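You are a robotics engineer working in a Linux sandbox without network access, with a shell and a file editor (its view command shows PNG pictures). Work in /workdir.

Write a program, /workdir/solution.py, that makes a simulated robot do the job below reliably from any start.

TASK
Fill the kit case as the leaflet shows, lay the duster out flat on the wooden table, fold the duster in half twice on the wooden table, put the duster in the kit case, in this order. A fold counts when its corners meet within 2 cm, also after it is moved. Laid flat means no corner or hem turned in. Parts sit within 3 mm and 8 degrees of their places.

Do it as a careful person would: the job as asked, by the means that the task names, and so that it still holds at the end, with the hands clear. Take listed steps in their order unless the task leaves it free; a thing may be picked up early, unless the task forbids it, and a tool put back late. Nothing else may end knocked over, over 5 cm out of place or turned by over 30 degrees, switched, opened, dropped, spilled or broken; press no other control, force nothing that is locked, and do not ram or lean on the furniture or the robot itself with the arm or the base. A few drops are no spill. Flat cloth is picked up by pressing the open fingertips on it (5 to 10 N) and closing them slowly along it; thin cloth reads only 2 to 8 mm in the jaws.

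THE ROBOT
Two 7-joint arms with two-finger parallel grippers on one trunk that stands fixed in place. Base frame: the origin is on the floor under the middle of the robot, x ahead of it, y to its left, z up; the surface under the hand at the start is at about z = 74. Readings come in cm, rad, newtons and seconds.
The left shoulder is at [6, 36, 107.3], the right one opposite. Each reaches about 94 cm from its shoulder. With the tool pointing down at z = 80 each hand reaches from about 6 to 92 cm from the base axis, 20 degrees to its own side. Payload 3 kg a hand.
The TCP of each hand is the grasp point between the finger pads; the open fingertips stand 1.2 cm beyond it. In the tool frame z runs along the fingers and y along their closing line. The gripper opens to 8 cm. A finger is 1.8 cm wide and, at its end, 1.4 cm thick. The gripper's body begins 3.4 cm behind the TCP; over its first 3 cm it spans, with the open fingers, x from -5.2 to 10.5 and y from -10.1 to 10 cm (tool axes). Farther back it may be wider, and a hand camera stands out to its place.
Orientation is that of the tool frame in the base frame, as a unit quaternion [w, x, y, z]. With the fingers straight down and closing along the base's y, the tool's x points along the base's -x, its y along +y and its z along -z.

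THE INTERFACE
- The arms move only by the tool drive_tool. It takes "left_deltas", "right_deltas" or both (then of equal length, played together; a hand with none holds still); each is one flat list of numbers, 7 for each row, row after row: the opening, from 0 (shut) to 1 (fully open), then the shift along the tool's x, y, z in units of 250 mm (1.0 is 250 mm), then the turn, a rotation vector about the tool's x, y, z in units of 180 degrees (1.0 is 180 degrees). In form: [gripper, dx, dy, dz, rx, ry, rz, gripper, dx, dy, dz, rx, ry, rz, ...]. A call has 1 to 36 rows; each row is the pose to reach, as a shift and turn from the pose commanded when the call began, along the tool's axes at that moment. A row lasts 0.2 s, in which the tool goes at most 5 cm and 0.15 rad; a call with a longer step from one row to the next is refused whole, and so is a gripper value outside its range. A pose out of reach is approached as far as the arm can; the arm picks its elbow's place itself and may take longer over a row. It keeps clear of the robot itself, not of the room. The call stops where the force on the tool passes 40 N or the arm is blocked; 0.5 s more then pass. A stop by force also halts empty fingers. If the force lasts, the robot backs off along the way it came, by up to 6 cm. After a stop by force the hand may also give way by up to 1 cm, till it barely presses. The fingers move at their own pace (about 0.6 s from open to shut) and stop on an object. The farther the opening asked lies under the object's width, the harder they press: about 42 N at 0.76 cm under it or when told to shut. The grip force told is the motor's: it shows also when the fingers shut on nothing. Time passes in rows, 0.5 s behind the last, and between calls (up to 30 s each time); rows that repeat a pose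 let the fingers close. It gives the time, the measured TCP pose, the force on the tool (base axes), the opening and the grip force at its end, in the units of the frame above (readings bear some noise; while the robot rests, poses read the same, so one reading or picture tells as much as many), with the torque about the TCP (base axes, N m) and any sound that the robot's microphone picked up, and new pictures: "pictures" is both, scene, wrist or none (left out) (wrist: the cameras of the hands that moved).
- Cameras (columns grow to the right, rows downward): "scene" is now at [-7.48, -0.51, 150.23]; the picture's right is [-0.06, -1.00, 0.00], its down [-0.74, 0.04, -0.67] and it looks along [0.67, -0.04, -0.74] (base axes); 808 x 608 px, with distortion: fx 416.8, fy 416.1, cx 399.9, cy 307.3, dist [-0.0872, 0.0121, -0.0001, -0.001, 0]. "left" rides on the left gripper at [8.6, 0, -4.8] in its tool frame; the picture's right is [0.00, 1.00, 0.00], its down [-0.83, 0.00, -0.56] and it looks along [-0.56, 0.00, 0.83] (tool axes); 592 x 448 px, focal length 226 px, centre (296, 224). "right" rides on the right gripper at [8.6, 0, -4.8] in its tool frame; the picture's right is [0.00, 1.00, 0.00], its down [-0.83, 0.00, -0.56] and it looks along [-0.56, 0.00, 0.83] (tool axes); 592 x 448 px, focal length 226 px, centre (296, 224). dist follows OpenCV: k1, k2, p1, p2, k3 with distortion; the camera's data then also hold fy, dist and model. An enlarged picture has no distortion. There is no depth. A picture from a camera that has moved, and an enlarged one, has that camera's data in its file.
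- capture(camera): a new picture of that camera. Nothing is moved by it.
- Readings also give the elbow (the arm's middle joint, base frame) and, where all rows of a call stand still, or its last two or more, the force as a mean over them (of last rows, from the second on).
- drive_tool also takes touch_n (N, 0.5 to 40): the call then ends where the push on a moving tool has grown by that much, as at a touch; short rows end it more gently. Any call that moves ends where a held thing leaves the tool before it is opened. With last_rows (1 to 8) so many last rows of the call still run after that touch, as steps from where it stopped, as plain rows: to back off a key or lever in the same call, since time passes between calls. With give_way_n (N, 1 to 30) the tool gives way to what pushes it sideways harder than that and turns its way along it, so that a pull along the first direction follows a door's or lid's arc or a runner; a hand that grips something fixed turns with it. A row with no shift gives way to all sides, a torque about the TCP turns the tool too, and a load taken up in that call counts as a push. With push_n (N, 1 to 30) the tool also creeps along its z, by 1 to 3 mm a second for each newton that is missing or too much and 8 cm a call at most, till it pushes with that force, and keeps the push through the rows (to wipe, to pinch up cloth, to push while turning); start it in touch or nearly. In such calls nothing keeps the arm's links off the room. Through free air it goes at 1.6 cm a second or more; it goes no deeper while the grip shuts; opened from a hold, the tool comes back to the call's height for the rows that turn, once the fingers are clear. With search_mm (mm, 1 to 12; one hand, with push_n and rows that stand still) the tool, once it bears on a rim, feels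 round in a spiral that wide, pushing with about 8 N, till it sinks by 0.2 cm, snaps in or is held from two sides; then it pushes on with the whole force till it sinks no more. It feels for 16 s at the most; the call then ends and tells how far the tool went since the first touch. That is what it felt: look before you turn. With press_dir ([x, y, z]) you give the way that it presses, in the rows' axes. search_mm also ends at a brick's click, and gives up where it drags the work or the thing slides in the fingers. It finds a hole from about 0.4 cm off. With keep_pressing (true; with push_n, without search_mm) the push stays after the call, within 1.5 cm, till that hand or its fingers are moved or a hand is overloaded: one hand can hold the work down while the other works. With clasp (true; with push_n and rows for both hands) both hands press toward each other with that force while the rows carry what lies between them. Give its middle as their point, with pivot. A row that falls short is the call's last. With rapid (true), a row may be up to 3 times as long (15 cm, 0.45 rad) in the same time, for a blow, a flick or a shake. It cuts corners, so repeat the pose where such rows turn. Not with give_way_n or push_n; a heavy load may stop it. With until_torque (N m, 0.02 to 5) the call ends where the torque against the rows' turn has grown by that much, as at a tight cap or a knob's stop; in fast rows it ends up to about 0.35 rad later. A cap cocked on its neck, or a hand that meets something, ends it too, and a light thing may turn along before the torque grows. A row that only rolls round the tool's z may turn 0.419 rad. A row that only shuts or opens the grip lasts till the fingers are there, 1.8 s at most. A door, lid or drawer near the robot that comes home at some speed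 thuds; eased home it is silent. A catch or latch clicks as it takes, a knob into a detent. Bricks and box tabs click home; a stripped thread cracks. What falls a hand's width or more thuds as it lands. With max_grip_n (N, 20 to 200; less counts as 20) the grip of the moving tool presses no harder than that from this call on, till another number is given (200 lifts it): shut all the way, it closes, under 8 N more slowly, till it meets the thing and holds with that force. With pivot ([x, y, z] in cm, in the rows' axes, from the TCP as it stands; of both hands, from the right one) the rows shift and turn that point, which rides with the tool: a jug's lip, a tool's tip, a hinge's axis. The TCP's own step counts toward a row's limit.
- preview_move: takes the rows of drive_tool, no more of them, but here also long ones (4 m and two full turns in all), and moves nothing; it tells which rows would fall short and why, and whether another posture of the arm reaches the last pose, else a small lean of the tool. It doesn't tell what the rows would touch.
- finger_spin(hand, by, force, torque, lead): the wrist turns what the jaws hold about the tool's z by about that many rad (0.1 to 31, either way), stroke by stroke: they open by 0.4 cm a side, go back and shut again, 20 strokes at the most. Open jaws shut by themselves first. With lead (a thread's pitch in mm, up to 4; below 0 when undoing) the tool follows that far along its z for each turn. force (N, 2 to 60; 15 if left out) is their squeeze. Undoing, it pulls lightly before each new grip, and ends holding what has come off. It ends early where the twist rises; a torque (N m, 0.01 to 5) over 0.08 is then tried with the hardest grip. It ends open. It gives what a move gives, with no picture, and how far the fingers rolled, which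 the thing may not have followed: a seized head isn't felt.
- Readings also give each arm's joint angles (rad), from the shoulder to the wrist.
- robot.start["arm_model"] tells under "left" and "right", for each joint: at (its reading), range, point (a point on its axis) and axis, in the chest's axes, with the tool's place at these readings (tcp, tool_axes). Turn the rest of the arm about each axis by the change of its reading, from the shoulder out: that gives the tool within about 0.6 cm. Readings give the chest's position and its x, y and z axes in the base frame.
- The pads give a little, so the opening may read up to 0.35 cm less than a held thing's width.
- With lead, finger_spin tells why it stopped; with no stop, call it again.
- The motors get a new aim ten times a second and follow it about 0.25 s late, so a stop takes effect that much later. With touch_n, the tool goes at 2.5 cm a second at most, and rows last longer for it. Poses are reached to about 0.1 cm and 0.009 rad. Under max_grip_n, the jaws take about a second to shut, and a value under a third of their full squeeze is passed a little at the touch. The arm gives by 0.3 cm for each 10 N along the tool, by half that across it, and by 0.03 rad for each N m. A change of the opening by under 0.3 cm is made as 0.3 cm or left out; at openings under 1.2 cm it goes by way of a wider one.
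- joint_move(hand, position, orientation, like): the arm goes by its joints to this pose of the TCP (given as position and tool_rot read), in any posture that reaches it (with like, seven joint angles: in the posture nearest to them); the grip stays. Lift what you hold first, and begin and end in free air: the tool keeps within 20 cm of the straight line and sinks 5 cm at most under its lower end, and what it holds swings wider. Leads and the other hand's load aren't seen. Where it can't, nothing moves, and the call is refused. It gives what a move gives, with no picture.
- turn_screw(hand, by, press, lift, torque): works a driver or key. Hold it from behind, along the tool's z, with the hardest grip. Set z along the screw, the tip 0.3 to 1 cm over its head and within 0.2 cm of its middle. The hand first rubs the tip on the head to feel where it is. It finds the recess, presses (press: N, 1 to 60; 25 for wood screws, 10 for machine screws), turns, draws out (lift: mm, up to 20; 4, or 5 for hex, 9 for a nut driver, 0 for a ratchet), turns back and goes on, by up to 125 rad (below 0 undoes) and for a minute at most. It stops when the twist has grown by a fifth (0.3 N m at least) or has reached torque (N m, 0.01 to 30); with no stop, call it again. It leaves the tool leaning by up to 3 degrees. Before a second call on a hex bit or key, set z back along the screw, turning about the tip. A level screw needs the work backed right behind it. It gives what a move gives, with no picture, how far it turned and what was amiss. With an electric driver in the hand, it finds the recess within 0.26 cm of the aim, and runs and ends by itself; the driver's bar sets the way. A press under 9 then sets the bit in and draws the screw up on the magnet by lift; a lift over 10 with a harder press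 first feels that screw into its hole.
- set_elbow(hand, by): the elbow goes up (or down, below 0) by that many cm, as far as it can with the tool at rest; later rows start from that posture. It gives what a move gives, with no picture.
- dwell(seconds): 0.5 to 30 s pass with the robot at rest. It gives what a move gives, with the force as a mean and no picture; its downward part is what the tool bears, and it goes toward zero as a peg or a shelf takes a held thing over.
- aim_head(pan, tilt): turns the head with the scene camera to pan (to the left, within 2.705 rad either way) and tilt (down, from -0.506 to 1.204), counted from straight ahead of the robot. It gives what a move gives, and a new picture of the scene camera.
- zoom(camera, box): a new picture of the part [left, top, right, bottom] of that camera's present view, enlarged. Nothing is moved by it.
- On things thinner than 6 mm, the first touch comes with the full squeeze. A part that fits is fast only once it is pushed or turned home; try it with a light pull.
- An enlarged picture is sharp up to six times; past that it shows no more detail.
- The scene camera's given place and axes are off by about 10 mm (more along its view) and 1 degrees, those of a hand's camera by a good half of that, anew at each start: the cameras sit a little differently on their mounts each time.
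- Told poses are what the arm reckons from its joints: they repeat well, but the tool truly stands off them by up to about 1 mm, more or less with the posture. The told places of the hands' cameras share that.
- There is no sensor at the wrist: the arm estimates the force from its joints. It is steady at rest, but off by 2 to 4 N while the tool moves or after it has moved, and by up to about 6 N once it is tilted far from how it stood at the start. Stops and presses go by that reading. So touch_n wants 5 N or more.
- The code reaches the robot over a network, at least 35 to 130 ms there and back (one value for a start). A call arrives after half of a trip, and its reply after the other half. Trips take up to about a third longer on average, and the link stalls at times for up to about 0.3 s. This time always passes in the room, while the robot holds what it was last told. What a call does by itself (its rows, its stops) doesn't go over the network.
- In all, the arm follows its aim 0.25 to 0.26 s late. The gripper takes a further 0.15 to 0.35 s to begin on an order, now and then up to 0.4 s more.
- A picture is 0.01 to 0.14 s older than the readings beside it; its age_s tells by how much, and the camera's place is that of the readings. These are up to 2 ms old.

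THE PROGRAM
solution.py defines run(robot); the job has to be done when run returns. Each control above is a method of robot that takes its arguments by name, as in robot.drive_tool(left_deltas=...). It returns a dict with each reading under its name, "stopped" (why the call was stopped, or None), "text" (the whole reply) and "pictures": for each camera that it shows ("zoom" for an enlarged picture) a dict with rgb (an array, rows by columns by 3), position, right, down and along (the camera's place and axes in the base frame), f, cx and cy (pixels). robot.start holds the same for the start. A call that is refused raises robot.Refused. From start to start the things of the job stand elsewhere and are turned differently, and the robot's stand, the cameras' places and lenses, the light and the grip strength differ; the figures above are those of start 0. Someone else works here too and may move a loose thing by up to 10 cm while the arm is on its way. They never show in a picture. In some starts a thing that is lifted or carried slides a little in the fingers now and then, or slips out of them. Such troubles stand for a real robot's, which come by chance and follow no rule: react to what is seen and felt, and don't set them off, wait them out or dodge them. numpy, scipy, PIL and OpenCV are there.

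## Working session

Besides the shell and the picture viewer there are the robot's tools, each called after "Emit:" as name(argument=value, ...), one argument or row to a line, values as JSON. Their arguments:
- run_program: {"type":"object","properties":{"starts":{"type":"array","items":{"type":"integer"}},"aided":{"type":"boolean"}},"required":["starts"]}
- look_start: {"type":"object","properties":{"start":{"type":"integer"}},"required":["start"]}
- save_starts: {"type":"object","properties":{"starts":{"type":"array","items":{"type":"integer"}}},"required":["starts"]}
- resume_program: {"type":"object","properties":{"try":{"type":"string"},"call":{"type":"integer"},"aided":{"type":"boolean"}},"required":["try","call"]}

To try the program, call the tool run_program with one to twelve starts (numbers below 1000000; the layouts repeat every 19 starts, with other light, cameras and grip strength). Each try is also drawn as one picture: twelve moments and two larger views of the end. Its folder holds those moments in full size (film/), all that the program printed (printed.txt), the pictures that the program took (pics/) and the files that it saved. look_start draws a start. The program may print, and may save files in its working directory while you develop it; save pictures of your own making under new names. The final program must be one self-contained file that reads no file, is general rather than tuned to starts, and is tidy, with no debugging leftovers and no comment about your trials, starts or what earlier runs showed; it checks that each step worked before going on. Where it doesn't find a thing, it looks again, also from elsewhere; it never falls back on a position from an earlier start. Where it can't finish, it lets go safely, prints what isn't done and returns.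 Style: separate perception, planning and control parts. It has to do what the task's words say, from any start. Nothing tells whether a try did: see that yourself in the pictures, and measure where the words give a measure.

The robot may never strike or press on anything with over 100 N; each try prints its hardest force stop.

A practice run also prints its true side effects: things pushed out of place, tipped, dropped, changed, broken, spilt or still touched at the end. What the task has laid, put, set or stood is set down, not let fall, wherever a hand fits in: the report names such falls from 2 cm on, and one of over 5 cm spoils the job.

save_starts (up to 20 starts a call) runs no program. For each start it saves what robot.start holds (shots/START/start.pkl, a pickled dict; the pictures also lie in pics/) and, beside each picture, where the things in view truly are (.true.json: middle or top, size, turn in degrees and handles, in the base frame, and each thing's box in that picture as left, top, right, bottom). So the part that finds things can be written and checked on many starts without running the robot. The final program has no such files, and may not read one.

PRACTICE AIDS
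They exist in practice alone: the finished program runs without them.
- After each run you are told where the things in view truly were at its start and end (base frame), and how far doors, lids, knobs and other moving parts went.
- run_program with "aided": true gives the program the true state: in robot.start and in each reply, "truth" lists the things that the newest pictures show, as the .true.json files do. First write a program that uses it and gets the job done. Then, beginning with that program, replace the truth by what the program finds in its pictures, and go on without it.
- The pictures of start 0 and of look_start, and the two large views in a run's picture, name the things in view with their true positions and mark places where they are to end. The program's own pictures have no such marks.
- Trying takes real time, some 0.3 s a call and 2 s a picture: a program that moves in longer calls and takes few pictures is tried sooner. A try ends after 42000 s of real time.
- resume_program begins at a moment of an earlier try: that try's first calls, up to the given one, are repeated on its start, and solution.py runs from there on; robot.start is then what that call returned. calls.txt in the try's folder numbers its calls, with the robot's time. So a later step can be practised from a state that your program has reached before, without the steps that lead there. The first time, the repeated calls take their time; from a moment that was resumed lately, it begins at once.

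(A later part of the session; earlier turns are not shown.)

```bash
cd /workdir; cat src/e_sheet.py src/f_parts.py
```

```text
DUSTER_SIDE = 33.3
HALF_FOLD = DUSTER_SIDE / 2
OUTLINE_STEP = 0.25


class Tip:
    """A convex corner of the duster's outline; `crisp` if two hems lie flat and meet in it."""

    def __init__(self, index, place, angle, inward, runs=(0.0, 0.0), crisp=False):
        self.index, self.place, self.angle, self.inward = index, place, angle, inward
        self.runs, self.crisp = runs, crisp

    def shifted(self, shift):
        return Tip(self.index, self.place + shift, self.angle, self.inward)


class Sheet:
    """The duster's outline as it is seen from above."""

    def __init__(self, plan, threshold):
        self.low, self.cell = plan.low, plan.cell
        blue = cv2.GaussianBlur(blueness(plan.rgb), (0, 0), 1) * plan.seen
        mask = ndimage.binary_opening(blue > threshold, iterations=2)
        mask = ndimage.binary_fill_holes(largest_patch(mask, blue > 0.33))
        self.area = mask.sum() * self.cell ** 2
        self.found = self.area > 60
        if not self.found:
            return
        self.middle = plan.places[mask].mean(0)
        self.inside = self.cell * np.where(mask, ndimage.distance_transform_edt(mask) - 0.5,
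                                           0.5 - ndimage.distance_transform_edt(~mask))
        self.outline = self.trace(mask)
        self.tips = self.find_tips()

    def trace(self, mask):
        """Evenly spaced points round the mask, counter-clockwise."""
        contours = cv2.findContours(np.uint8(mask), cv2.RETR_EXTERNAL, cv2.CHAIN_APPROX_NONE)[0]
        ring = self.low + self.cell * max(contours, key=len)[:, 0, ::-1]
        if cv2.contourArea(np.float32(ring), True) < 0:
            ring = ring[::-1]
        ring = ndimage.uniform_filter1d(ring, 3, axis=0, mode="wrap")
        way = np.r_[0, np.cumsum(np.linalg.norm(np.diff(ring, axis=0), axis=1))]
        steps = np.arange(0, way[-1], OUTLINE_STEP)
        return np.stack([np.interp(steps, way, ring[:, k]) for k in (0, 1)], 1)

    def depth(self, points):
        """How far points lie inside the outline."""
        cells = (np.asarray(points, float)[..., :2] - self.low) / self.cell
        return ndimage.map_coordinates(self.inside, np.moveaxis(np.atleast_2d(cells), -1, 0),
                                       order=1, cval=-9.0)

    def stretch(self, first, count):
        return self.outline[(first + np.sign(count) * np.arange(abs(count) + 1)) % len(self.outline)]

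    @staticmethod
    def bulge(line):
        """How far a stretch of the outline strays from its chord."""
        return float(np.abs((line - line[0]) @ perp(unit(line[-1] - line[0]))).max())

    def straight_run(self, index, way):
        count = 8
        while count < 150 and self.bulge(self.stretch(index, way * (count + 4))) < 0.8:
            count += 4
        return count * OUTLINE_STEP

    def find_tips(self, span=12):
        ahead, behind = (np.roll(self.outline, k, 0) - self.outline for k in (-span, span))
        angles = np.degrees(np.arctan2(behind[:, 1], behind[:, 0])
                            - np.arctan2(ahead[:, 1], ahead[:, 0])) % 360
        sharpest = ndimage.minimum_filter1d(angles, 2 * span + 1, mode="wrap")
        return [Tip(i, self.outline[i], angles[i], heading(bearing(ahead[i]) + angles[i] / 2),
                    (self.straight_run(i, -1), self.straight_run(i, 1)), self.is_crisp(i))
                for i in np.flatnonzero((angles == sharpest) & (angles < 140))]

    def is_crisp(self, index):
        sides = [self.stretch(index + 4 * way, 28 * way) for way in (-1, 1)]
        normals = [perp(unit(side[-6:].mean(0) - side[:6].mean(0))) for side in sides]
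        across = [side @ normal for side, normal in zip(sides, normals)]
        apex = np.linalg.lstsq(normals, np.mean(across, axis=1), rcond=None)[0]
        return (max(np.abs(values - values.mean()).max() for values in across) < 0.19
                and abs(normals[0] @ normals[1]) < 0.3 and dist(apex, self.outline[index]) < 0.55)

    def tip_near(self, point):
        return min(self.tips, key=lambda tip: dist(tip.place, point[:2]))

    def tip_at(self, index):
        """Any point of the outline, treated as a tip."""
        index %= len(self.outline)
        along = unit(self.stretch(index, 8)[-1] - self.stretch(index, -8)[-1])
        return Tip(index, self.outline[index], 180.0, perp(along))

    def quadrilateral(self):
        """The corners of the four straight lines that most of the outline follows.

        They run counter-clockwise from the far right one.
        """
        box = cv2.boxPoints(cv2.minAreaRect(np.float32(self.outline)))
        angles = wrap(bearing(box[1] - box[0]), 90) + np.array([0.0, 90, 180, 270])
        offsets = (self.outline @ heading(angles)).max(0)
        for _ in range(3):
            side = (self.outline @ heading(angles) - offsets).argmax(1)
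            fit = optimize.least_squares(
                lambda q: np.r_[(self.outline * heading(q[4:][side]).T).sum(1) - q[side],
                                (q[4:] - angles) / 20],
                [*offsets, *angles], loss="soft_l1", f_scale=0.2).x
            offsets, angles = fit[:4], fit[4:]
        return np.array([np.linalg.solve(heading(angles[[k - 1, k]]).T, offsets[[k - 1, k]])
                         for k in range(4)])

    def folded_corners(self):
        """The corners of the folded duster. The near ones are reckoned from the far, since they may droop."""
        corners = self.quadrilateral()
        for far, near in ((0, 3), (1, 2)):
            corners[near] = corners[far] + unit(corners[near] - corners[far]) * HALF_FOLD
        return corners

    def sides(self):
        corners = self.quadrilateral()
        return np.linalg.norm(corners - np.roll(corners, 1, 0), axis=1)

    def bluntness(self):
        """How far the outline keeps away from a corner of its four sides, at its worst."""
        return float(-self.depth(self.quadrilateral()).min())

    def shortfall(self):
        """How far the outline falls short of the duster's full spread, at its worst."""
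        corners = self.quadrilateral()
        rim = np.linspace(corners, np.roll(corners, 1, 0), 20).reshape(-1, 2)
        return float(max(-self.depth(rim).min(), (DUSTER_SIDE - self.sides().min()) * 0.6))

    def reach(self, way):
        """How far the outline reaches in a direction."""
        return float((self.outline @ way).max())

    def measures(self, least, most):
        """Whether the right, far, left and near side and the area lie between these bounds."""
        sizes = np.r_[self.sides(), self.area]
        return bool(np.all((sizes > least) & (sizes < most)))

    def is_half(self):
        """Whether the outline is that of the duster neatly folded once, along the table's edge."""
        return self.measures([16.0, 32.5, 16.0, 32.5, 535], [17.1, 34.1, 17.1, 34.2, 572])

    def is_quarter(self, squeeze=0.0):
        """Whether the outline is that of the duster neatly folded twice, and pushed together by `squeeze` at most."""
        return self.measures([16.1 - squeeze] * 4 + [274 - 9 * squeeze], [17.3, 17.3, 17.6, 17.3, 292])


class Kind:
    """A part of the kit: its size, the heights at which it may be taken, and its bands of colour.

    A band is (colour, lower height, upper height, half width); the part is sought by the first.
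    Where the bands don't tell its ends apart, marks (colour, height) do.
    """

    def __init__(self, name, half, height, grips, bands, marks=()):
        self.name, self.half, self.height, self.grips = name, np.array(half), height, grips
        self.bands, self.marks, self.round = bands, marks, half[0] == half[1]

    def section(self, half_width):
        """Points round a band, and the outward normals there."""
        if self.round:
            normals = np.array([at(heading(angle), 0) for angle in range(0, 360, 12)])
            return normals * half_width, normals
        normals = np.repeat([at(heading(angle), 0) for angle in range(0, 360, 90)], 7, axis=0)
        along = np.cross(UP, normals) * np.tile(np.linspace(-0.97, 0.97, 7), 4)[:, None]
        return (normals + along) * [half_width, self.half[1], 0], normals


# In the order of the leaflet's steps.
KINDS = [Kind("bottle", (1.55, 1.55), 8.6, (5.8, 6.2),
              [("red", 6.65, 8.45, 0.87), ("red", 4.8, 5.8, 1.55), ("white", 0.0, 4.8, 1.55)]),
         Kind("tube", (1.2, 1.2), 8.6, (6.0, 7.4),
              [("green", 5.25, 8.4, 1.22), ("white", 0.55, 5.25, 1.2), ("green", 0.0, 0.55, 1.2)]),
         Kind("tin", (1.85, 1.85), 5.6, (4.4, 5.0),
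              [("yellow", 3.05, 5.6, 1.87), ("white", 0.65, 3.05, 1.85), ("yellow", 0.0, 0.65, 1.85)]),
         Kind("brush", (0.95, 0.95), 7.6, (4.7, 5.2),
              [("black", 0.0, 4.75, 0.92), (None, 5.75, 7.15, 0.88)], [("white", 5.25), ("brown", 6.6)]),
         Kind("cartridge", (2.9, 0.85), 6.6, (4.6, 5.7),
              [("orange", 0.1, 6.4, 2.9)], [("white", 4.8), ("orange", 1.6)])]


class Part:
    """A part, with the place of its foot and its axes; the last of them runs from its foot to its top."""

    def __init__(self, kind, foot, axes):
        self.kind, self.foot, self.axes = kind, np.array(foot, float), axes
        self.tilt = float(np.degrees(np.arccos(np.clip(axes[2, 2], -1, 1))))
        self.middle = self.place([0, 0, kind.height / 2])

    def place(self, local):
        return self.foot + np.asarray(local, float) @ self.axes.T

    def corners(self):
        (x, y), height = self.kind.half, self.kind.height
        return self.place(list(itertools.product((-x, x), (-y, y), (0, height))))

    def width(self, way):
        return 2 * self.kind.half[0] if self.kind.round else float(np.ptp(self.corners() @ way))

    def shifted(self, shift):
        return Part(self.kind, self.foot + shift, self.axes)

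    def turned(self, turn, pivot):
        return Part(self.kind, pivot + turn @ (self.foot - pivot), turn @ self.axes)

    def gripped(self, pose):
        """The part as it lies between the pads when the hand has closed on it."""
        closing, axis = pose.axes[:, 1], self.axes[:, 2]
        part = self.turned(about(np.cross(closing, axis), np.degrees(np.arcsin(closing @ axis))), pose.position)
        return part.shifted(closing * (closing @ (pose.position - part.foot)))

    def carried(self, before, after):
        """The part after the hand that holds it has gone from one pose to another."""
        return self.turned(after.axes @ before.axes.T, before.position).shifted(after.position - before.position)

    def bring(self, pose, goal):
        """The pose to which the hand that holds the part must go to bring it to `goal`."""
        turn = goal.axes @ self.axes.T
        return Pose.from_axes(goal.foot + turn @ (pose.position - self.foot), turn @ pose.axes)

    def marks(self, eye):
        """For each mark that shows from `eye`, its colour and points on it."""
        ring, out = self.kind.section(self.kind.half[0])
        shown = (out @ unit((eye - self.middle) @ self.axes) > 0.2) & (np.abs(ring[:, 0]) < 0.7 * self.kind.half[0])
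        if not shown.any() or self.kind.round and self.tilt < 45:
            return []
        return [(colour, self.place(ring[shown] + UP * height)) for colour, height in self.kind.marks]

    def edges(self, eye):
        """For each band, points on its outline as seen from `eye` and normals that point out of it."""
        eye, outlines = (eye - self.foot) @ self.axes, []
        for _, low, high, half_width in self.kind.bands:
            ring, out = self.kind.section(half_width)
            facing = ((eye - ring) * out).sum(1) / np.linalg.norm((eye - ring)[:, :2], axis=1)
            pieces = []
            for z, way, is_end in ((low, -1, low < 0.2), (high, 1, high > self.kind.height - 0.5)):
                far = is_end and (eye[2] - z) * way > 0
                shown = facing < 0.1 if far else facing > 0.15
                pieces.append((ring[shown] + UP * z, np.cross(UP, out[shown]), out[shown] if far else way * UP))
            heights = np.outer(np.arange(low + 0.35, high - 0.2, 0.45), UP)
            aside = unit(np.cross(UP, eye))
            if self.kind.round:
                toward = min(half_width / np.linalg.norm(eye[:2]), 0.9)
                ring = half_width * (np.outer([-1, 1], aside) * np.sqrt(1 - toward ** 2) + at(unit(eye[:2]), 0) * toward)
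            angles = ring @ aside / ((eye - ring)[:, :2] @ unit(eye[:2]))
            pieces += [(ring[angles.argmin()] + heights, UP, -aside), (ring[angles.argmax()] + heights, UP, aside)]
            points, tangents, outward = (np.vstack([np.broadcast_to(piece[k], piece[0].shape) for piece in pieces])
                                         for k in range(3))
            normals = np.cross(tangents, points - eye)
            normals *= (np.sign((normals * outward).sum(1)) / np.linalg.norm(normals, axis=1))[:, None]
            outlines.append((self.place(points), normals @ self.axes.T))
        return outlines


# For each colour: its hues in glare and in shade, and how far off a hue no longer counts.
COLOURS = {"red": ((0.8, -0.14), (1.4, -0.1), 0.35), "green": ((-0.3, -0.33), (-0.8, -0.7), 0.4),
           "yellow": ((0.23, -0.8), (0.27, -2.5), 0.38), "orange": ((0.54, -0.42), (0.78, -1.1), 0.28),
           "white": ((0.04, -0.1), (0.11, -0.17), 0.22), "brown": ((0.22, -0.33), (0.4, -0.55), 0.22)}
GLARE = 105                          # surroundings brighter than this make black look grey


def likeness(rgb, colour):
    """How like a colour the pixels are, from 0 to 1."""
    if colour == "black":
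        return np.clip(np.log(70 / (brightness(rgb) + 1)) / 0.8, 0, 1)
    pale, deep, reach = (np.float32(value) for value in COLOURS[colour])
    off, way = hues(rgb) - pale, deep - pale
    off -= np.clip(off @ way / (way @ way), 0, 1)[..., None] * way
    return np.clip(1.2 * (1 - np.linalg.norm(off, axis=-1) / reach), 0, 1)


def colour_match(picture, part, shifts):
    """For each shift of the part, how well the edges of its bands part their colours from others."""
    steps = []
    for (colour, low, high, _), (points, normals) in zip(part.kind.bands, part.edges(picture.position)):
        if colour and high - low > 1:
            inside, outside = (picture.project(points + normals * out + shifts[:, None]) for out in (-0.28, 0.3))
            own, around = picture.sample(inside), picture.sample(outside)
            glare = np.maximum(np.median(brightness(around), axis=1) / GLARE, 1)[:, None, None]
            steps.append((likeness(own / glare, colour) - likeness(around / glare, colour)) * picture.shows(outside))
    marks = [likeness(picture.sample(picture.project(points + shifts[:, None])), colour)
             for colour, points in part.marks(picture.position)]
    return np.hstack(steps).mean(1) * (0.6 + 0.4 * np.hstack(marks).mean(1) if marks else 1)


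def best_match(picture, parts, shifts):
    """The part that matches the picture best after one of the shifts, and its match."""
    matches = np.array([colour_match(picture, part, shifts) for part in parts])
    which, shift = np.unravel_index(matches.argmax(), matches.shape)
    return parts[which].shifted(shifts[shift]), float(matches.max())


def grid(step, *spans):
    """All sums of multiples of `step` along the spans, which reach both ways."""
    lines = [np.outer(np.arange(-int(length / step), int(length / step) + 1) * step, unit(span))
             for span in spans for length in [np.linalg.norm(span)]]
    return np.array([sum(shifts) for shifts in itertools.product(*lines)])


def fit_part(picture, part, turn):
    """The part, slid on its floor and turned by about `turn` degrees at most, so that its edges fit the picture."""
    for reach in (0.4, 0.25, 0.15):
        points, normals = (np.vstack(arrays) for arrays in zip(*part.edges(picture.position)))
        pixels, across, scale, strength = trace_edges(picture, picture.rgb, points, normals, reach, signed=False)
        local = (points - part.foot) @ part.axes

        def moved(q):
            return part.turned(about(UP, q[2] * turn), part.middle).shifted(at(q / 2, 0))

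        def misfit(q):
            off = ((picture.project(moved(q).place(local)) - pixels) * across).sum(1) / scale
            return np.r_[off * np.clip(strength / 8, 0, 1) / (reach / 4), q]

        part = moved(optimize.least_squares(misfit, np.zeros(3), loss="cauchy").x)
    return part


def attitudes(kind, lying):
    """The part at the origin, in the attitudes in which it may rest there."""
    if not lying:
        return [Part(kind, np.zeros(3), about(UP, yaw)) for yaw in range(0, 1 if kind.round else 180, 10)]
    parts = [Part(kind, np.zeros(3), about(UP, yaw) @ about([1, 0, 0], 90) @ about(UP, spin))
             for yaw in range(0, 360, 12) for spin in ((0,) if kind.round else (0, 90))]
    return [part.shifted(UP * part.width(UP) / 2 - part.place([0, 0, np.mean(kind.bands[0][1:3])])) for part in parts]


def find_near(picture, expected, reach=1.5):
    """The part on its floor within `reach` cm of where it is expected, and how well it matches."""
    turn = 0 if expected.kind.round and expected.tilt < 45 else 15
    parts = [expected.turned(about(UP, angle), expected.middle) for angle in range(-turn, turn + 1, 5)]
    part, match = best_match(picture, parts, grid(0.2, (reach, 0, 0), (0, reach, 0)))
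    return fit_part(picture, part, turn / 2), match


def find_part(picture, kind, table, case, lying=False):
    """The best match for a part that stands or lies on the table or in the tray, and how good it is."""
    colour, low, high, half_width = kind.bands[0]
    if colour == "black":
        picture = picture.painted(case.dark_things(), WOOD / 2)
    z = TABLE_Z + (kind.half[1] if lying else (low + high) / 2)
    plan = Plan(picture, (table.front, table.right), (table.back, table.left), z, 0.3)
    like = np.float32(likeness(plan.rgb, colour) * (plan.seen & ~table.hidden(picture.position, plan.places, z)))
    blobs = cv2.GaussianBlur(like, (0, 0), max(2.2, 1.2 * half_width)) - cv2.GaussianBlur(like, (0, 0), 12)
    peaks = (blobs == ndimage.maximum_filter(blobs, 13)) & (blobs > 0.025)
    found = [(None, 0.0)]
    for place in plan.places[peaks][np.argsort(-blobs[peaks])[:6]]:
        on_rack = picture.on_level(picture.project(at(place, z)), z + RACK_Z - TABLE_Z)
        place = on_rack if case.floor(on_rack) == RACK_Z else place
        parts = [part.shifted(at(place, case.floor(place))) for part in attitudes(kind, lying)]
        found.append(best_match(picture, parts, grid(0.3, (2.7, 0, 0), (0, 2.7, 0))))
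    part, match = max(found, key=lambda pair: pair[1])
    return find_near(picture, part, 0.3) if part else (None, 0.0)


def likeliest(pictures, parts):
    """The one of several guesses at a part on which the pictures agree most."""
    shifts = grid(0.25, (0.5, 0, 0), (0, 0.5, 0))
    return max(parts, key=lambda part: sum(colour_match(picture, part, shifts).max() for picture in pictures))
```

```bash
cd /workdir; cat src/g_room.py src/k_arms.py
```

```text
# =====================================================================================
# Planning
# =====================================================================================
# A step is a dict that gives a pose for one hand or for both.

SHOULDER = {hand: np.array([6.0, 36.0 * SIDE[hand], 107.3]) for hand in HANDS}
WRIST_MIDDLE = {"left": -50.0, "right": 45.0}    # the middle of each wrist's range of yaw
FULL_OPENING = 8.0
CAMERA = np.array([8.6, 0.0, -4.8])              # in the tool's frame
WALL_GAP, SILL_DEPTH, SILL_HEIGHTS = 0.8, 2.8, (99.4, 103.6)


def cheapest(choices):
    """The things of (cost, thing) pairs, the cheapest first."""
    return [thing for _, thing in sorted(choices, key=lambda choice: choice[0])]


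def box_points(low, high, spacing=1.2):
    """Points all over the faces of a box."""
    ticks = [np.linspace(a, b, int(np.ceil((b - a) / spacing)) + 1) for a, b in zip(low, high)]
    points = np.stack(np.meshgrid(*ticks), -1).reshape(-1, 3)
    return points[np.any((points == low) | (points == high), axis=1)]


HAND_BODY = np.vstack([
    box_points((-2.3, -10.2, -5.0), (2.3, 10.2, -3.4)),
    box_points((-3.2, -10.2, -10.2), (3.2, 10.2, -5.0)),
    box_points((-2.6, -10.2, -15.0), (2.6, 10.2, -10.2), 2.4),
    box_points((-5.2, -2.0, -8.6), (-2.0, 2.0, -4.4)),
    box_points((3.0, -1.7, -7.6), (11.0, 1.7, -3.4)),
    [[5 * np.cos(a), 5 * np.sin(a), z] for a in np.arange(0, 6.2, 0.4) for z in range(-26, -10, 3)]])
FINGER = np.vstack([box_points((-0.9, 0.0, -1.0), (0.9, 1.4, FINGERTIP), 0.5),
                    box_points((-1.05, 0.6, -3.4), (1.05, 2.5, -1.0), 0.6)])


def finger_points(opening):
    finger = FINGER + [0, opening / 2, 0]
    return np.vstack([finger, finger * [1, -1, 1]])


def resting(pose, opening, z):
    """The pose, raised or lowered so that the fingers reach down to z."""
    return pose.shifted(UP * (z - pose.place(finger_points(opening))[:, 2].min()))


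def wrist_turn(hand, pose):
    """The pose's yaw, counted from the middle of the wrist's range."""
    return wrap(pose.yaw - bearing(pose.position - SHOULDER[hand]) - WRIST_MIDDLE[hand])


def unwound(hand, pose):
    """The same pose, its yaw told as the wrist reaches it."""
    middle = bearing(pose.position - SHOULDER[hand]) + WRIST_MIDDLE[hand]
    return Pose(pose.position, middle + wrist_turn(hand, pose), *pose.angles[1:])


def arm_stretch(hand, pose):
    """The distance from the shoulder to the wrist: 20 with the arm folded, 72 with it straight."""
    x, y, z = (pose.place([0, 0, -20.7]) - SHOULDER[hand]) @ pose.axes
    return float(np.hypot(np.hypot(x, y) - 8.8, z))


def arm_joints(hand, pose):
    """The places of the elbow when it is up, of the wrist, and of the top of the hand."""
    shoulder, top = SHOULDER[hand], pose.place([0, 0, -20.7])
    inward = (shoulder - top) @ pose.axes
    wrist = top + pose.axes[:, :2] @ unit(inward[:2]) * 8.8
    way, length = unit(wrist - shoulder), min(dist(wrist, shoulder), 71.9)
    along = (32.7 ** 2 - 39.3 ** 2 + length ** 2) / (2 * length)
    elbow = shoulder + way * along + unit(UP - way * way[2]) * np.sqrt(max(32.7 ** 2 - along ** 2, 0))
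    return elbow, wrist, top


def wrist_bend(hand, pose):
    """The angle between the forearm and the fingers. Under 14 the wrist locks, and the arm moves roughly."""
    elbow, wrist, top = arm_joints(hand, pose)
    outward, fingers = at(unit((top - SHOULDER[hand])[:2]), 0), pose.axes[:, 2]
    steeper = np.subtract(*(bearing([-way[2], way @ outward]) for way in (wrist - elbow, fingers))) - 12.1
    return float(np.hypot(max(steeper, 0), np.degrees(np.arcsin(fingers @ np.cross(UP, outward)))))


def strain(hand, pose):
    """How awkward a pose is for the arm: 0 when it is easy, a few when it is barely possible."""
    return ((wrist_turn(hand, pose) / 140) ** 4 + max(arm_stretch(hand, pose) - 66, 0) / 3
            + max(19 - wrist_bend(hand, pose), 0) / 6)


def reaches(hand, pose):
    return 23 < arm_stretch(hand, pose) < 70.5 and abs(wrist_turn(hand, pose)) < 152


def pulled_into_reach(hand, pose):
    """The pose, shifted toward the shoulder as far as the arm needs."""
    back = at(unit((SHOULDER[hand] - pose.position)[:2]), 0)
    while arm_stretch(hand, pose) > 69 and dist(pose.position[:2], SHOULDER[hand][:2]) > 40:
        pose = pose.shifted(back)
    return pose


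def leaned_into_reach(hand, pose):
    """The pose, leaning toward the shoulder or away from it as little as the arm needs."""
    axis, rated = np.cross(UP, SHOULDER[hand] - pose.position), []
    for lean in sorted(range(-36, 37, 2), key=abs):
        leaned = pose.turned(axis, lean)
        beyond = max(abs(arm_stretch(hand, leaned) - 46.75) - 22.25, 0)
        if not beyond and wrist_bend(hand, leaned) > 15 and lean < 12:
            return leaned
        rated.append((beyond, leaned))
    return cheapest(rated)[0]


def interpolated(start, steps, length, turn):
    """Steps from `start` on that are at most `length` cm and `turn` degrees apart."""
    fine = []
    for step in steps:
        legs = {hand: (unwound(hand, start[hand]), unwound(hand, step.get(hand, start[hand])))
                for hand in start}
        count = 1 + int(max(max(dist(a.position, b.position) / length,
                                (0.3 * np.abs(a.angles - b.angles).sum()
                                 + 0.7 * dist(a.angles, b.angles)) / turn) for a, b in legs.values()))
        fine += [{hand: a.toward(b, (k + 1) / count) for hand, (a, b) in legs.items()}
                 for k in range(count)]
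        start = fine[-1]
    return fine


class Solid:
    """A convex obstacle, given by points on its faces and their outward normals."""

    def __init__(self, faces):
        self.normals = np.array([unit(normal) for _, normal in faces])
        self.offsets = np.array([point @ unit(normal) for point, normal in faces])

    @staticmethod
    def box(middle, half, axes):
        return Solid([(middle + sign * axes[:, k] * half[k], sign * axes[:, k])
                      for k in range(3) for sign in (-1, 1)])

    def distance(self, points):
        return float((points @ self.normals.T - self.offsets).max(1).min())


class Post:
    """An upright cylinder as an obstacle."""

    def __init__(self, place, radius, top):
        self.place, self.radius, self.top = np.array(place[:2], float), radius, top

    def distance(self, points):
        out = np.linalg.norm(points[:, :2] - self.place, axis=1) - self.radius
        return float(np.maximum(out, points[:, 2] - self.top).min())


def fixtures(table):
    """The leaflet, and the wall with its window sill that runs along the table's right edge."""
    right, left = (at(end, TABLE_Z) for end in table.leaflet)
    along = unit(left - right)
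    back = np.cross(along, UP)
    face = -back * np.cos(np.radians(LEAFLET_LEAN)) + UP * np.sin(np.radians(LEAFLET_LEAN))
    leaflet = Solid([(right, face), (right, -along), (left, along),
                     (right + back * LEAFLET_DEPTH, back), (right + UP * LEAFLET_HEIGHT, UP)])
    wall = Solid([(np.array([0, table.right - WALL_GAP, 0]), [0, 1, 0])])
    sill = Solid([(np.array([0, table.right + SILL_DEPTH, 0]), [0, 1, 0]),
                  (UP * SILL_HEIGHTS[0], -UP), (UP * SILL_HEIGHTS[1], UP)])
    return [leaflet, wall, sill]


def case_solids(case):
    """The case's three free walls and its rack."""
    (x, y), rim = CASE_HALF - 0.2, RIM_Z - TABLE_Z
    boxes = [((-x, 0), (0.3, y, rim)), ((0, y), (x, 0.3, rim)), ((0, -y), (x, 0.3, rim)),
             ((RACK_LOW + RACK_HIGH) / 2, (*(RACK_HIGH - RACK_LOW) / 2 + 0.4, RACK_Z - TABLE_Z))]
    return [Solid.box(case.place(middle, TABLE_Z), half, about(UP, case.yaw)) for middle, half in boxes]


def clearance(obstacles, pose, opening):
    """How near a hand comes to the obstacles, or its body to the table."""
    body = pose.place(HAND_BODY)
    points = np.vstack([body, pose.place(finger_points(opening))])
    return min([body[:, 2].min() - TABLE_Z] + [obstacle.distance(points) for obstacle in obstacles])


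def arm_line(hand, pose):
    """Points along the forearm and the wrist."""
    elbow, wrist, top = arm_joints(hand, pose)
    return np.vstack([np.linspace(elbow, wrist, 12), np.linspace(wrist, top, 3),
                      pose.place([[0, 0, z] for z in (-25, -15)])])


def arms_gap(step, spare=0.0):
    """The room left between the two hands, and between the arms with so much to spare."""
    lines = [arm_line(hand, step[hand]) for hand in HANDS]
    left, right = (step[hand].place(HAND_BODY[::3]) for hand in HANDS)
    return float(min(spatial.distance.cdist(*lines).min() - 13 - spare,
                     spatial.distance.cdist(left, right).min() - 0.5,
                     spatial.distance.cdist(left, lines[1]).min() - 7 - spare,
                     spatial.distance.cdist(right, lines[0]).min() - 7 - spare))


def is_free(obstacles, step, opening=0.0):
    """Whether the hands reach a step, clear of the room and of each other."""
    return (all(reaches(hand, pose) and clearance(obstacles, pose, opening) > 0.5
                for hand, pose in step.items()) and (len(step) < 2 or arms_gap(step) > 1.0))


# =====================================================================================
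# Control
# =====================================================================================

class Unfinished(Exception):
    """A part of the job can't be done."""


class Arms:
    """Moves the hands through steps in the base frame and keeps the latest readings."""
    ROWS, ROW_TURN = 36, 7.2

    def __init__(self, robot):
        self.robot = robot
        self.readings = dict(robot.start)
        self.opening = {hand: self.width(hand) for hand in HANDS}
        self.obstacles = []
        self.stopped = None

    def pose(self, hand):
        return unwound(hand, Pose.read(self.readings, hand))

    def poses(self, hands=HANDS):
        return {hand: self.pose(hand) for hand in hands}

    def width(self, hand):
        return self.readings[hand + "_gripper_width"]

    def force(self, hand):
        return np.array(self.readings[hand + "_ft_force"])

    def is_at(self, step):
        return all(dist(self.pose(hand).position, pose.position) < 1.2
                   and np.linalg.norm(turn_between(self.pose(hand).axes, pose.axes)) < 0.06
                   for hand, pose in step.items())

    def deltas(self, rows, openings):
        """The robot's form of steps, each with an opening for every hand."""
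        deltas = {}
        for hand, now in self.poses(rows[0]).items():
            turn, deltas[hand + "_deltas"] = np.zeros(3), []
            for row, opening in zip(rows, openings):
                turn = continued(turn, turn_between(now.axes, row[hand].axes))
                deltas[hand + "_deltas"] += map(float, (
                    np.clip(opening[hand] / FULL_OPENING, 0, 1),
                    *(row[hand].position - now.position) @ now.axes / 25, *turn / np.pi))
        return deltas

    def send(self, rows, openings, **options):
        """Drives through short steps in one call; True unless it is stopped."""
        try:
            self.readings.update(self.robot.drive_tool(pictures="none", **self.deltas(rows, openings), **options))
        except self.robot.Refused as refusal:
            self.stopped = f"refused: {refusal}"
            return False
        self.opening.update(openings[-1])
        self.stopped = self.readings["stopped"]
        return not self.stopped

    def press(self, rows, openings, push, **options):
        """Drives through short steps with the fingertips pressed down; True unless that is stopped."""
        down = np.mean([-UP @ pose.axes for pose in rows[0].values()], axis=0)
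        return self.send(rows, openings, push_n=push, press_dir=down.tolist(), **options)

    def move(self, *steps, pace=4.5, opening=None, **options):
        """Takes the hands through steps, `pace` cm a row; True if they arrive.

        The jaws go to `opening`, which may be a dict with a value for each hand.
        """
        hands = [hand for hand in HANDS if any(hand in step for step in steps)]
        for hand in hands:
            self.lift_elbow(hand)
        grip = {hand: self.opening[hand] if opening is None else opening for hand in hands}
        if isinstance(opening, dict):
            grip = {hand: opening[hand] for hand in hands}
        rows = interpolated(self.poses(hands), steps, pace, self.ROW_TURN)
        return all(self.follow(rows[first:first + self.ROWS], grip, options) for first in range(0, len(rows), self.ROWS))

    def follow(self, rows, grip, options):
        """Drives through short steps, and takes them up once more where an arm that touches nothing balks."""
        if not self.send(rows, [grip] * len(rows), **options):
            if "blocked" not in self.stopped or any(np.linalg.norm(self.force(hand)) > 10 for hand in grip):
                return False
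            now = self.poses(grip)
            reached = np.argmin([sum(dist(row[hand].position, now[hand].position) for hand in grip) for row in rows])
            rest = interpolated(now, rows[reached:], 4.5, self.ROW_TURN)[:self.ROWS]
            if not self.send(rest, [grip] * len(rest), **options):
                return False
        return self.is_at(rows[-1])

    def play(self, rows):
        """Drives through (step, opening) rows that lie close together; True unless that is stopped."""
        steps, openings = [self.poses(rows[0][0])], []
        for step, opening in rows:
            fine = interpolated(steps[-1], [step], 4.5, self.ROW_TURN)
            steps, openings = steps + fine, openings + [dict.fromkeys(step, opening)] * len(fine)
        return all(self.send(steps[1:][first:first + self.ROWS], openings[first:first + self.ROWS])
                   for first in range(0, len(openings), self.ROWS))

    def can_reach(self, steps):
        """Whether the robot can take the way through these steps."""
        rows = interpolated(self.poses(), steps, 40.0, 70.0)[:self.ROWS]
        try:
            reply = self.robot.preview_move(**self.deltas(rows, [self.opening] * len(rows)))
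        except self.robot.Refused:
            return False
        return "fall short" not in reply["text"]

    def can_follow(self, steps):
        """Whether the way through these steps is clear of the room, and the robot can take it."""
        moving = {hand for step in steps for hand in step}
        return all(arms_gap(step) > 0.5 and min(clearance(self.obstacles, step[hand], 0.0) for hand in moving) > 0.2
                   for step in interpolated(self.poses(), steps, 3.0, 10.0)[1:]) and self.can_reach(steps)

    def travel(self, goal, onward=(), opening=None):
        """Takes hands through free air to a step, one first if need be, provided they can go onward."""
        routes = [[goal]] + [[{hand: goal[hand]}, goal] for hand in goal if len(goal) > 1]
        route = next((route for route in routes if self.can_follow([*route, *onward])), None)
        return route is not None and self.move(*route, opening=opening)

    def lift_elbow(self, hand):
        """Brings an elbow back up that has wandered aside, so that it stays clear of the room."""
        pose = self.pose(hand)
        aside = perp(unit((pose.place([0, 0, -20.7]) - SHOULDER[hand])[:2]))
        if pose.position[2] > 81 and abs((self.readings[hand + "_elbow"] - SHOULDER[hand])[:2] @ aside) > 9:
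            with contextlib.suppress(self.robot.Refused):
                self.readings.update(self.robot.set_elbow(hand=hand, by=20))

    def is_tangled(self, hand):
        """Whether the upper arm or the forearm has rolled far from where it is with the elbow up."""
        joints = self.readings[hand + "_joint angles"]
        return max(abs(joints[2]), abs(joints[4])) > 1.2

    def untangle(self, hand, pose):
        """Takes an arm by its joints to a pose, with the elbow up and the wrist unwound."""
        azimuth = np.radians(bearing(pose.position - SHOULDER[hand])) * -SIDE[hand]
        roll = azimuth + np.radians(unwound(hand, pose).yaw) * SIDE[hand]
        x, y, z, w = Rotation.from_matrix(pose.axes).as_quat()
        with contextlib.suppress(self.robot.Refused):
            self.readings.update(self.robot.joint_move(
                hand=hand, position=pose.position.tolist(), orientation=[w, x, y, z],
                like=[azimuth, -0.5, 0.0, 2.5, 0.0, 1.1, roll]))

    def jaws(self, hands, opening, rows=1, **options):
        """Opens or shuts the fingers, evenly over so many rows."""
        return self.send([self.poses(hands)] * rows,
                         [{hand: self.opening[hand] + (opening - self.opening[hand]) * (k + 1) / rows
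                           for hand in hands} for k in range(rows)], **options)

    def shift(self, hands, shift, **options):
        return self.move({hand: self.pose(hand).shifted(shift) for hand in hands}, **options)

    def rise(self, hands, z, **options):
        """Lifts those hands straight up that are lower than z."""
        low = {hand: leaned_into_reach(hand, pose.raised_to(z)) for hand, pose in self.poses(hands).items()
               if pose.position[2] < z - 0.5}
        return not low or self.move(low, **options)


class Eyes:
    """Takes pictures with the hands' cameras, corrected for their mounts and colour casts."""

    def __init__(self, robot):
        self.robot = robot
        self.mount = {hand: np.zeros(6) for hand in HANDS}
        self.gains = {}

    def corrected(self, hand, data):
        picture = Picture.read(data).remounted(self.mount[hand])
        return picture.tinted(self.gains.setdefault(hand, wood_gains(picture)))

    def look(self, hand):
        return self.corrected(hand, self.robot.capture(camera=hand)["pictures"][hand])

    def enlarge(self, hand, picture, points, margin):
        """An enlarged picture of the points and their surroundings, which the present `picture` shows."""
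        around = np.vstack([points + at(heading(angle) * margin * 1.4, 0) for angle in range(45, 360, 90)])
        return self.corrected(hand, self.robot.zoom(camera=hand, box=picture.box_round(around))["pictures"]["zoom"])
```

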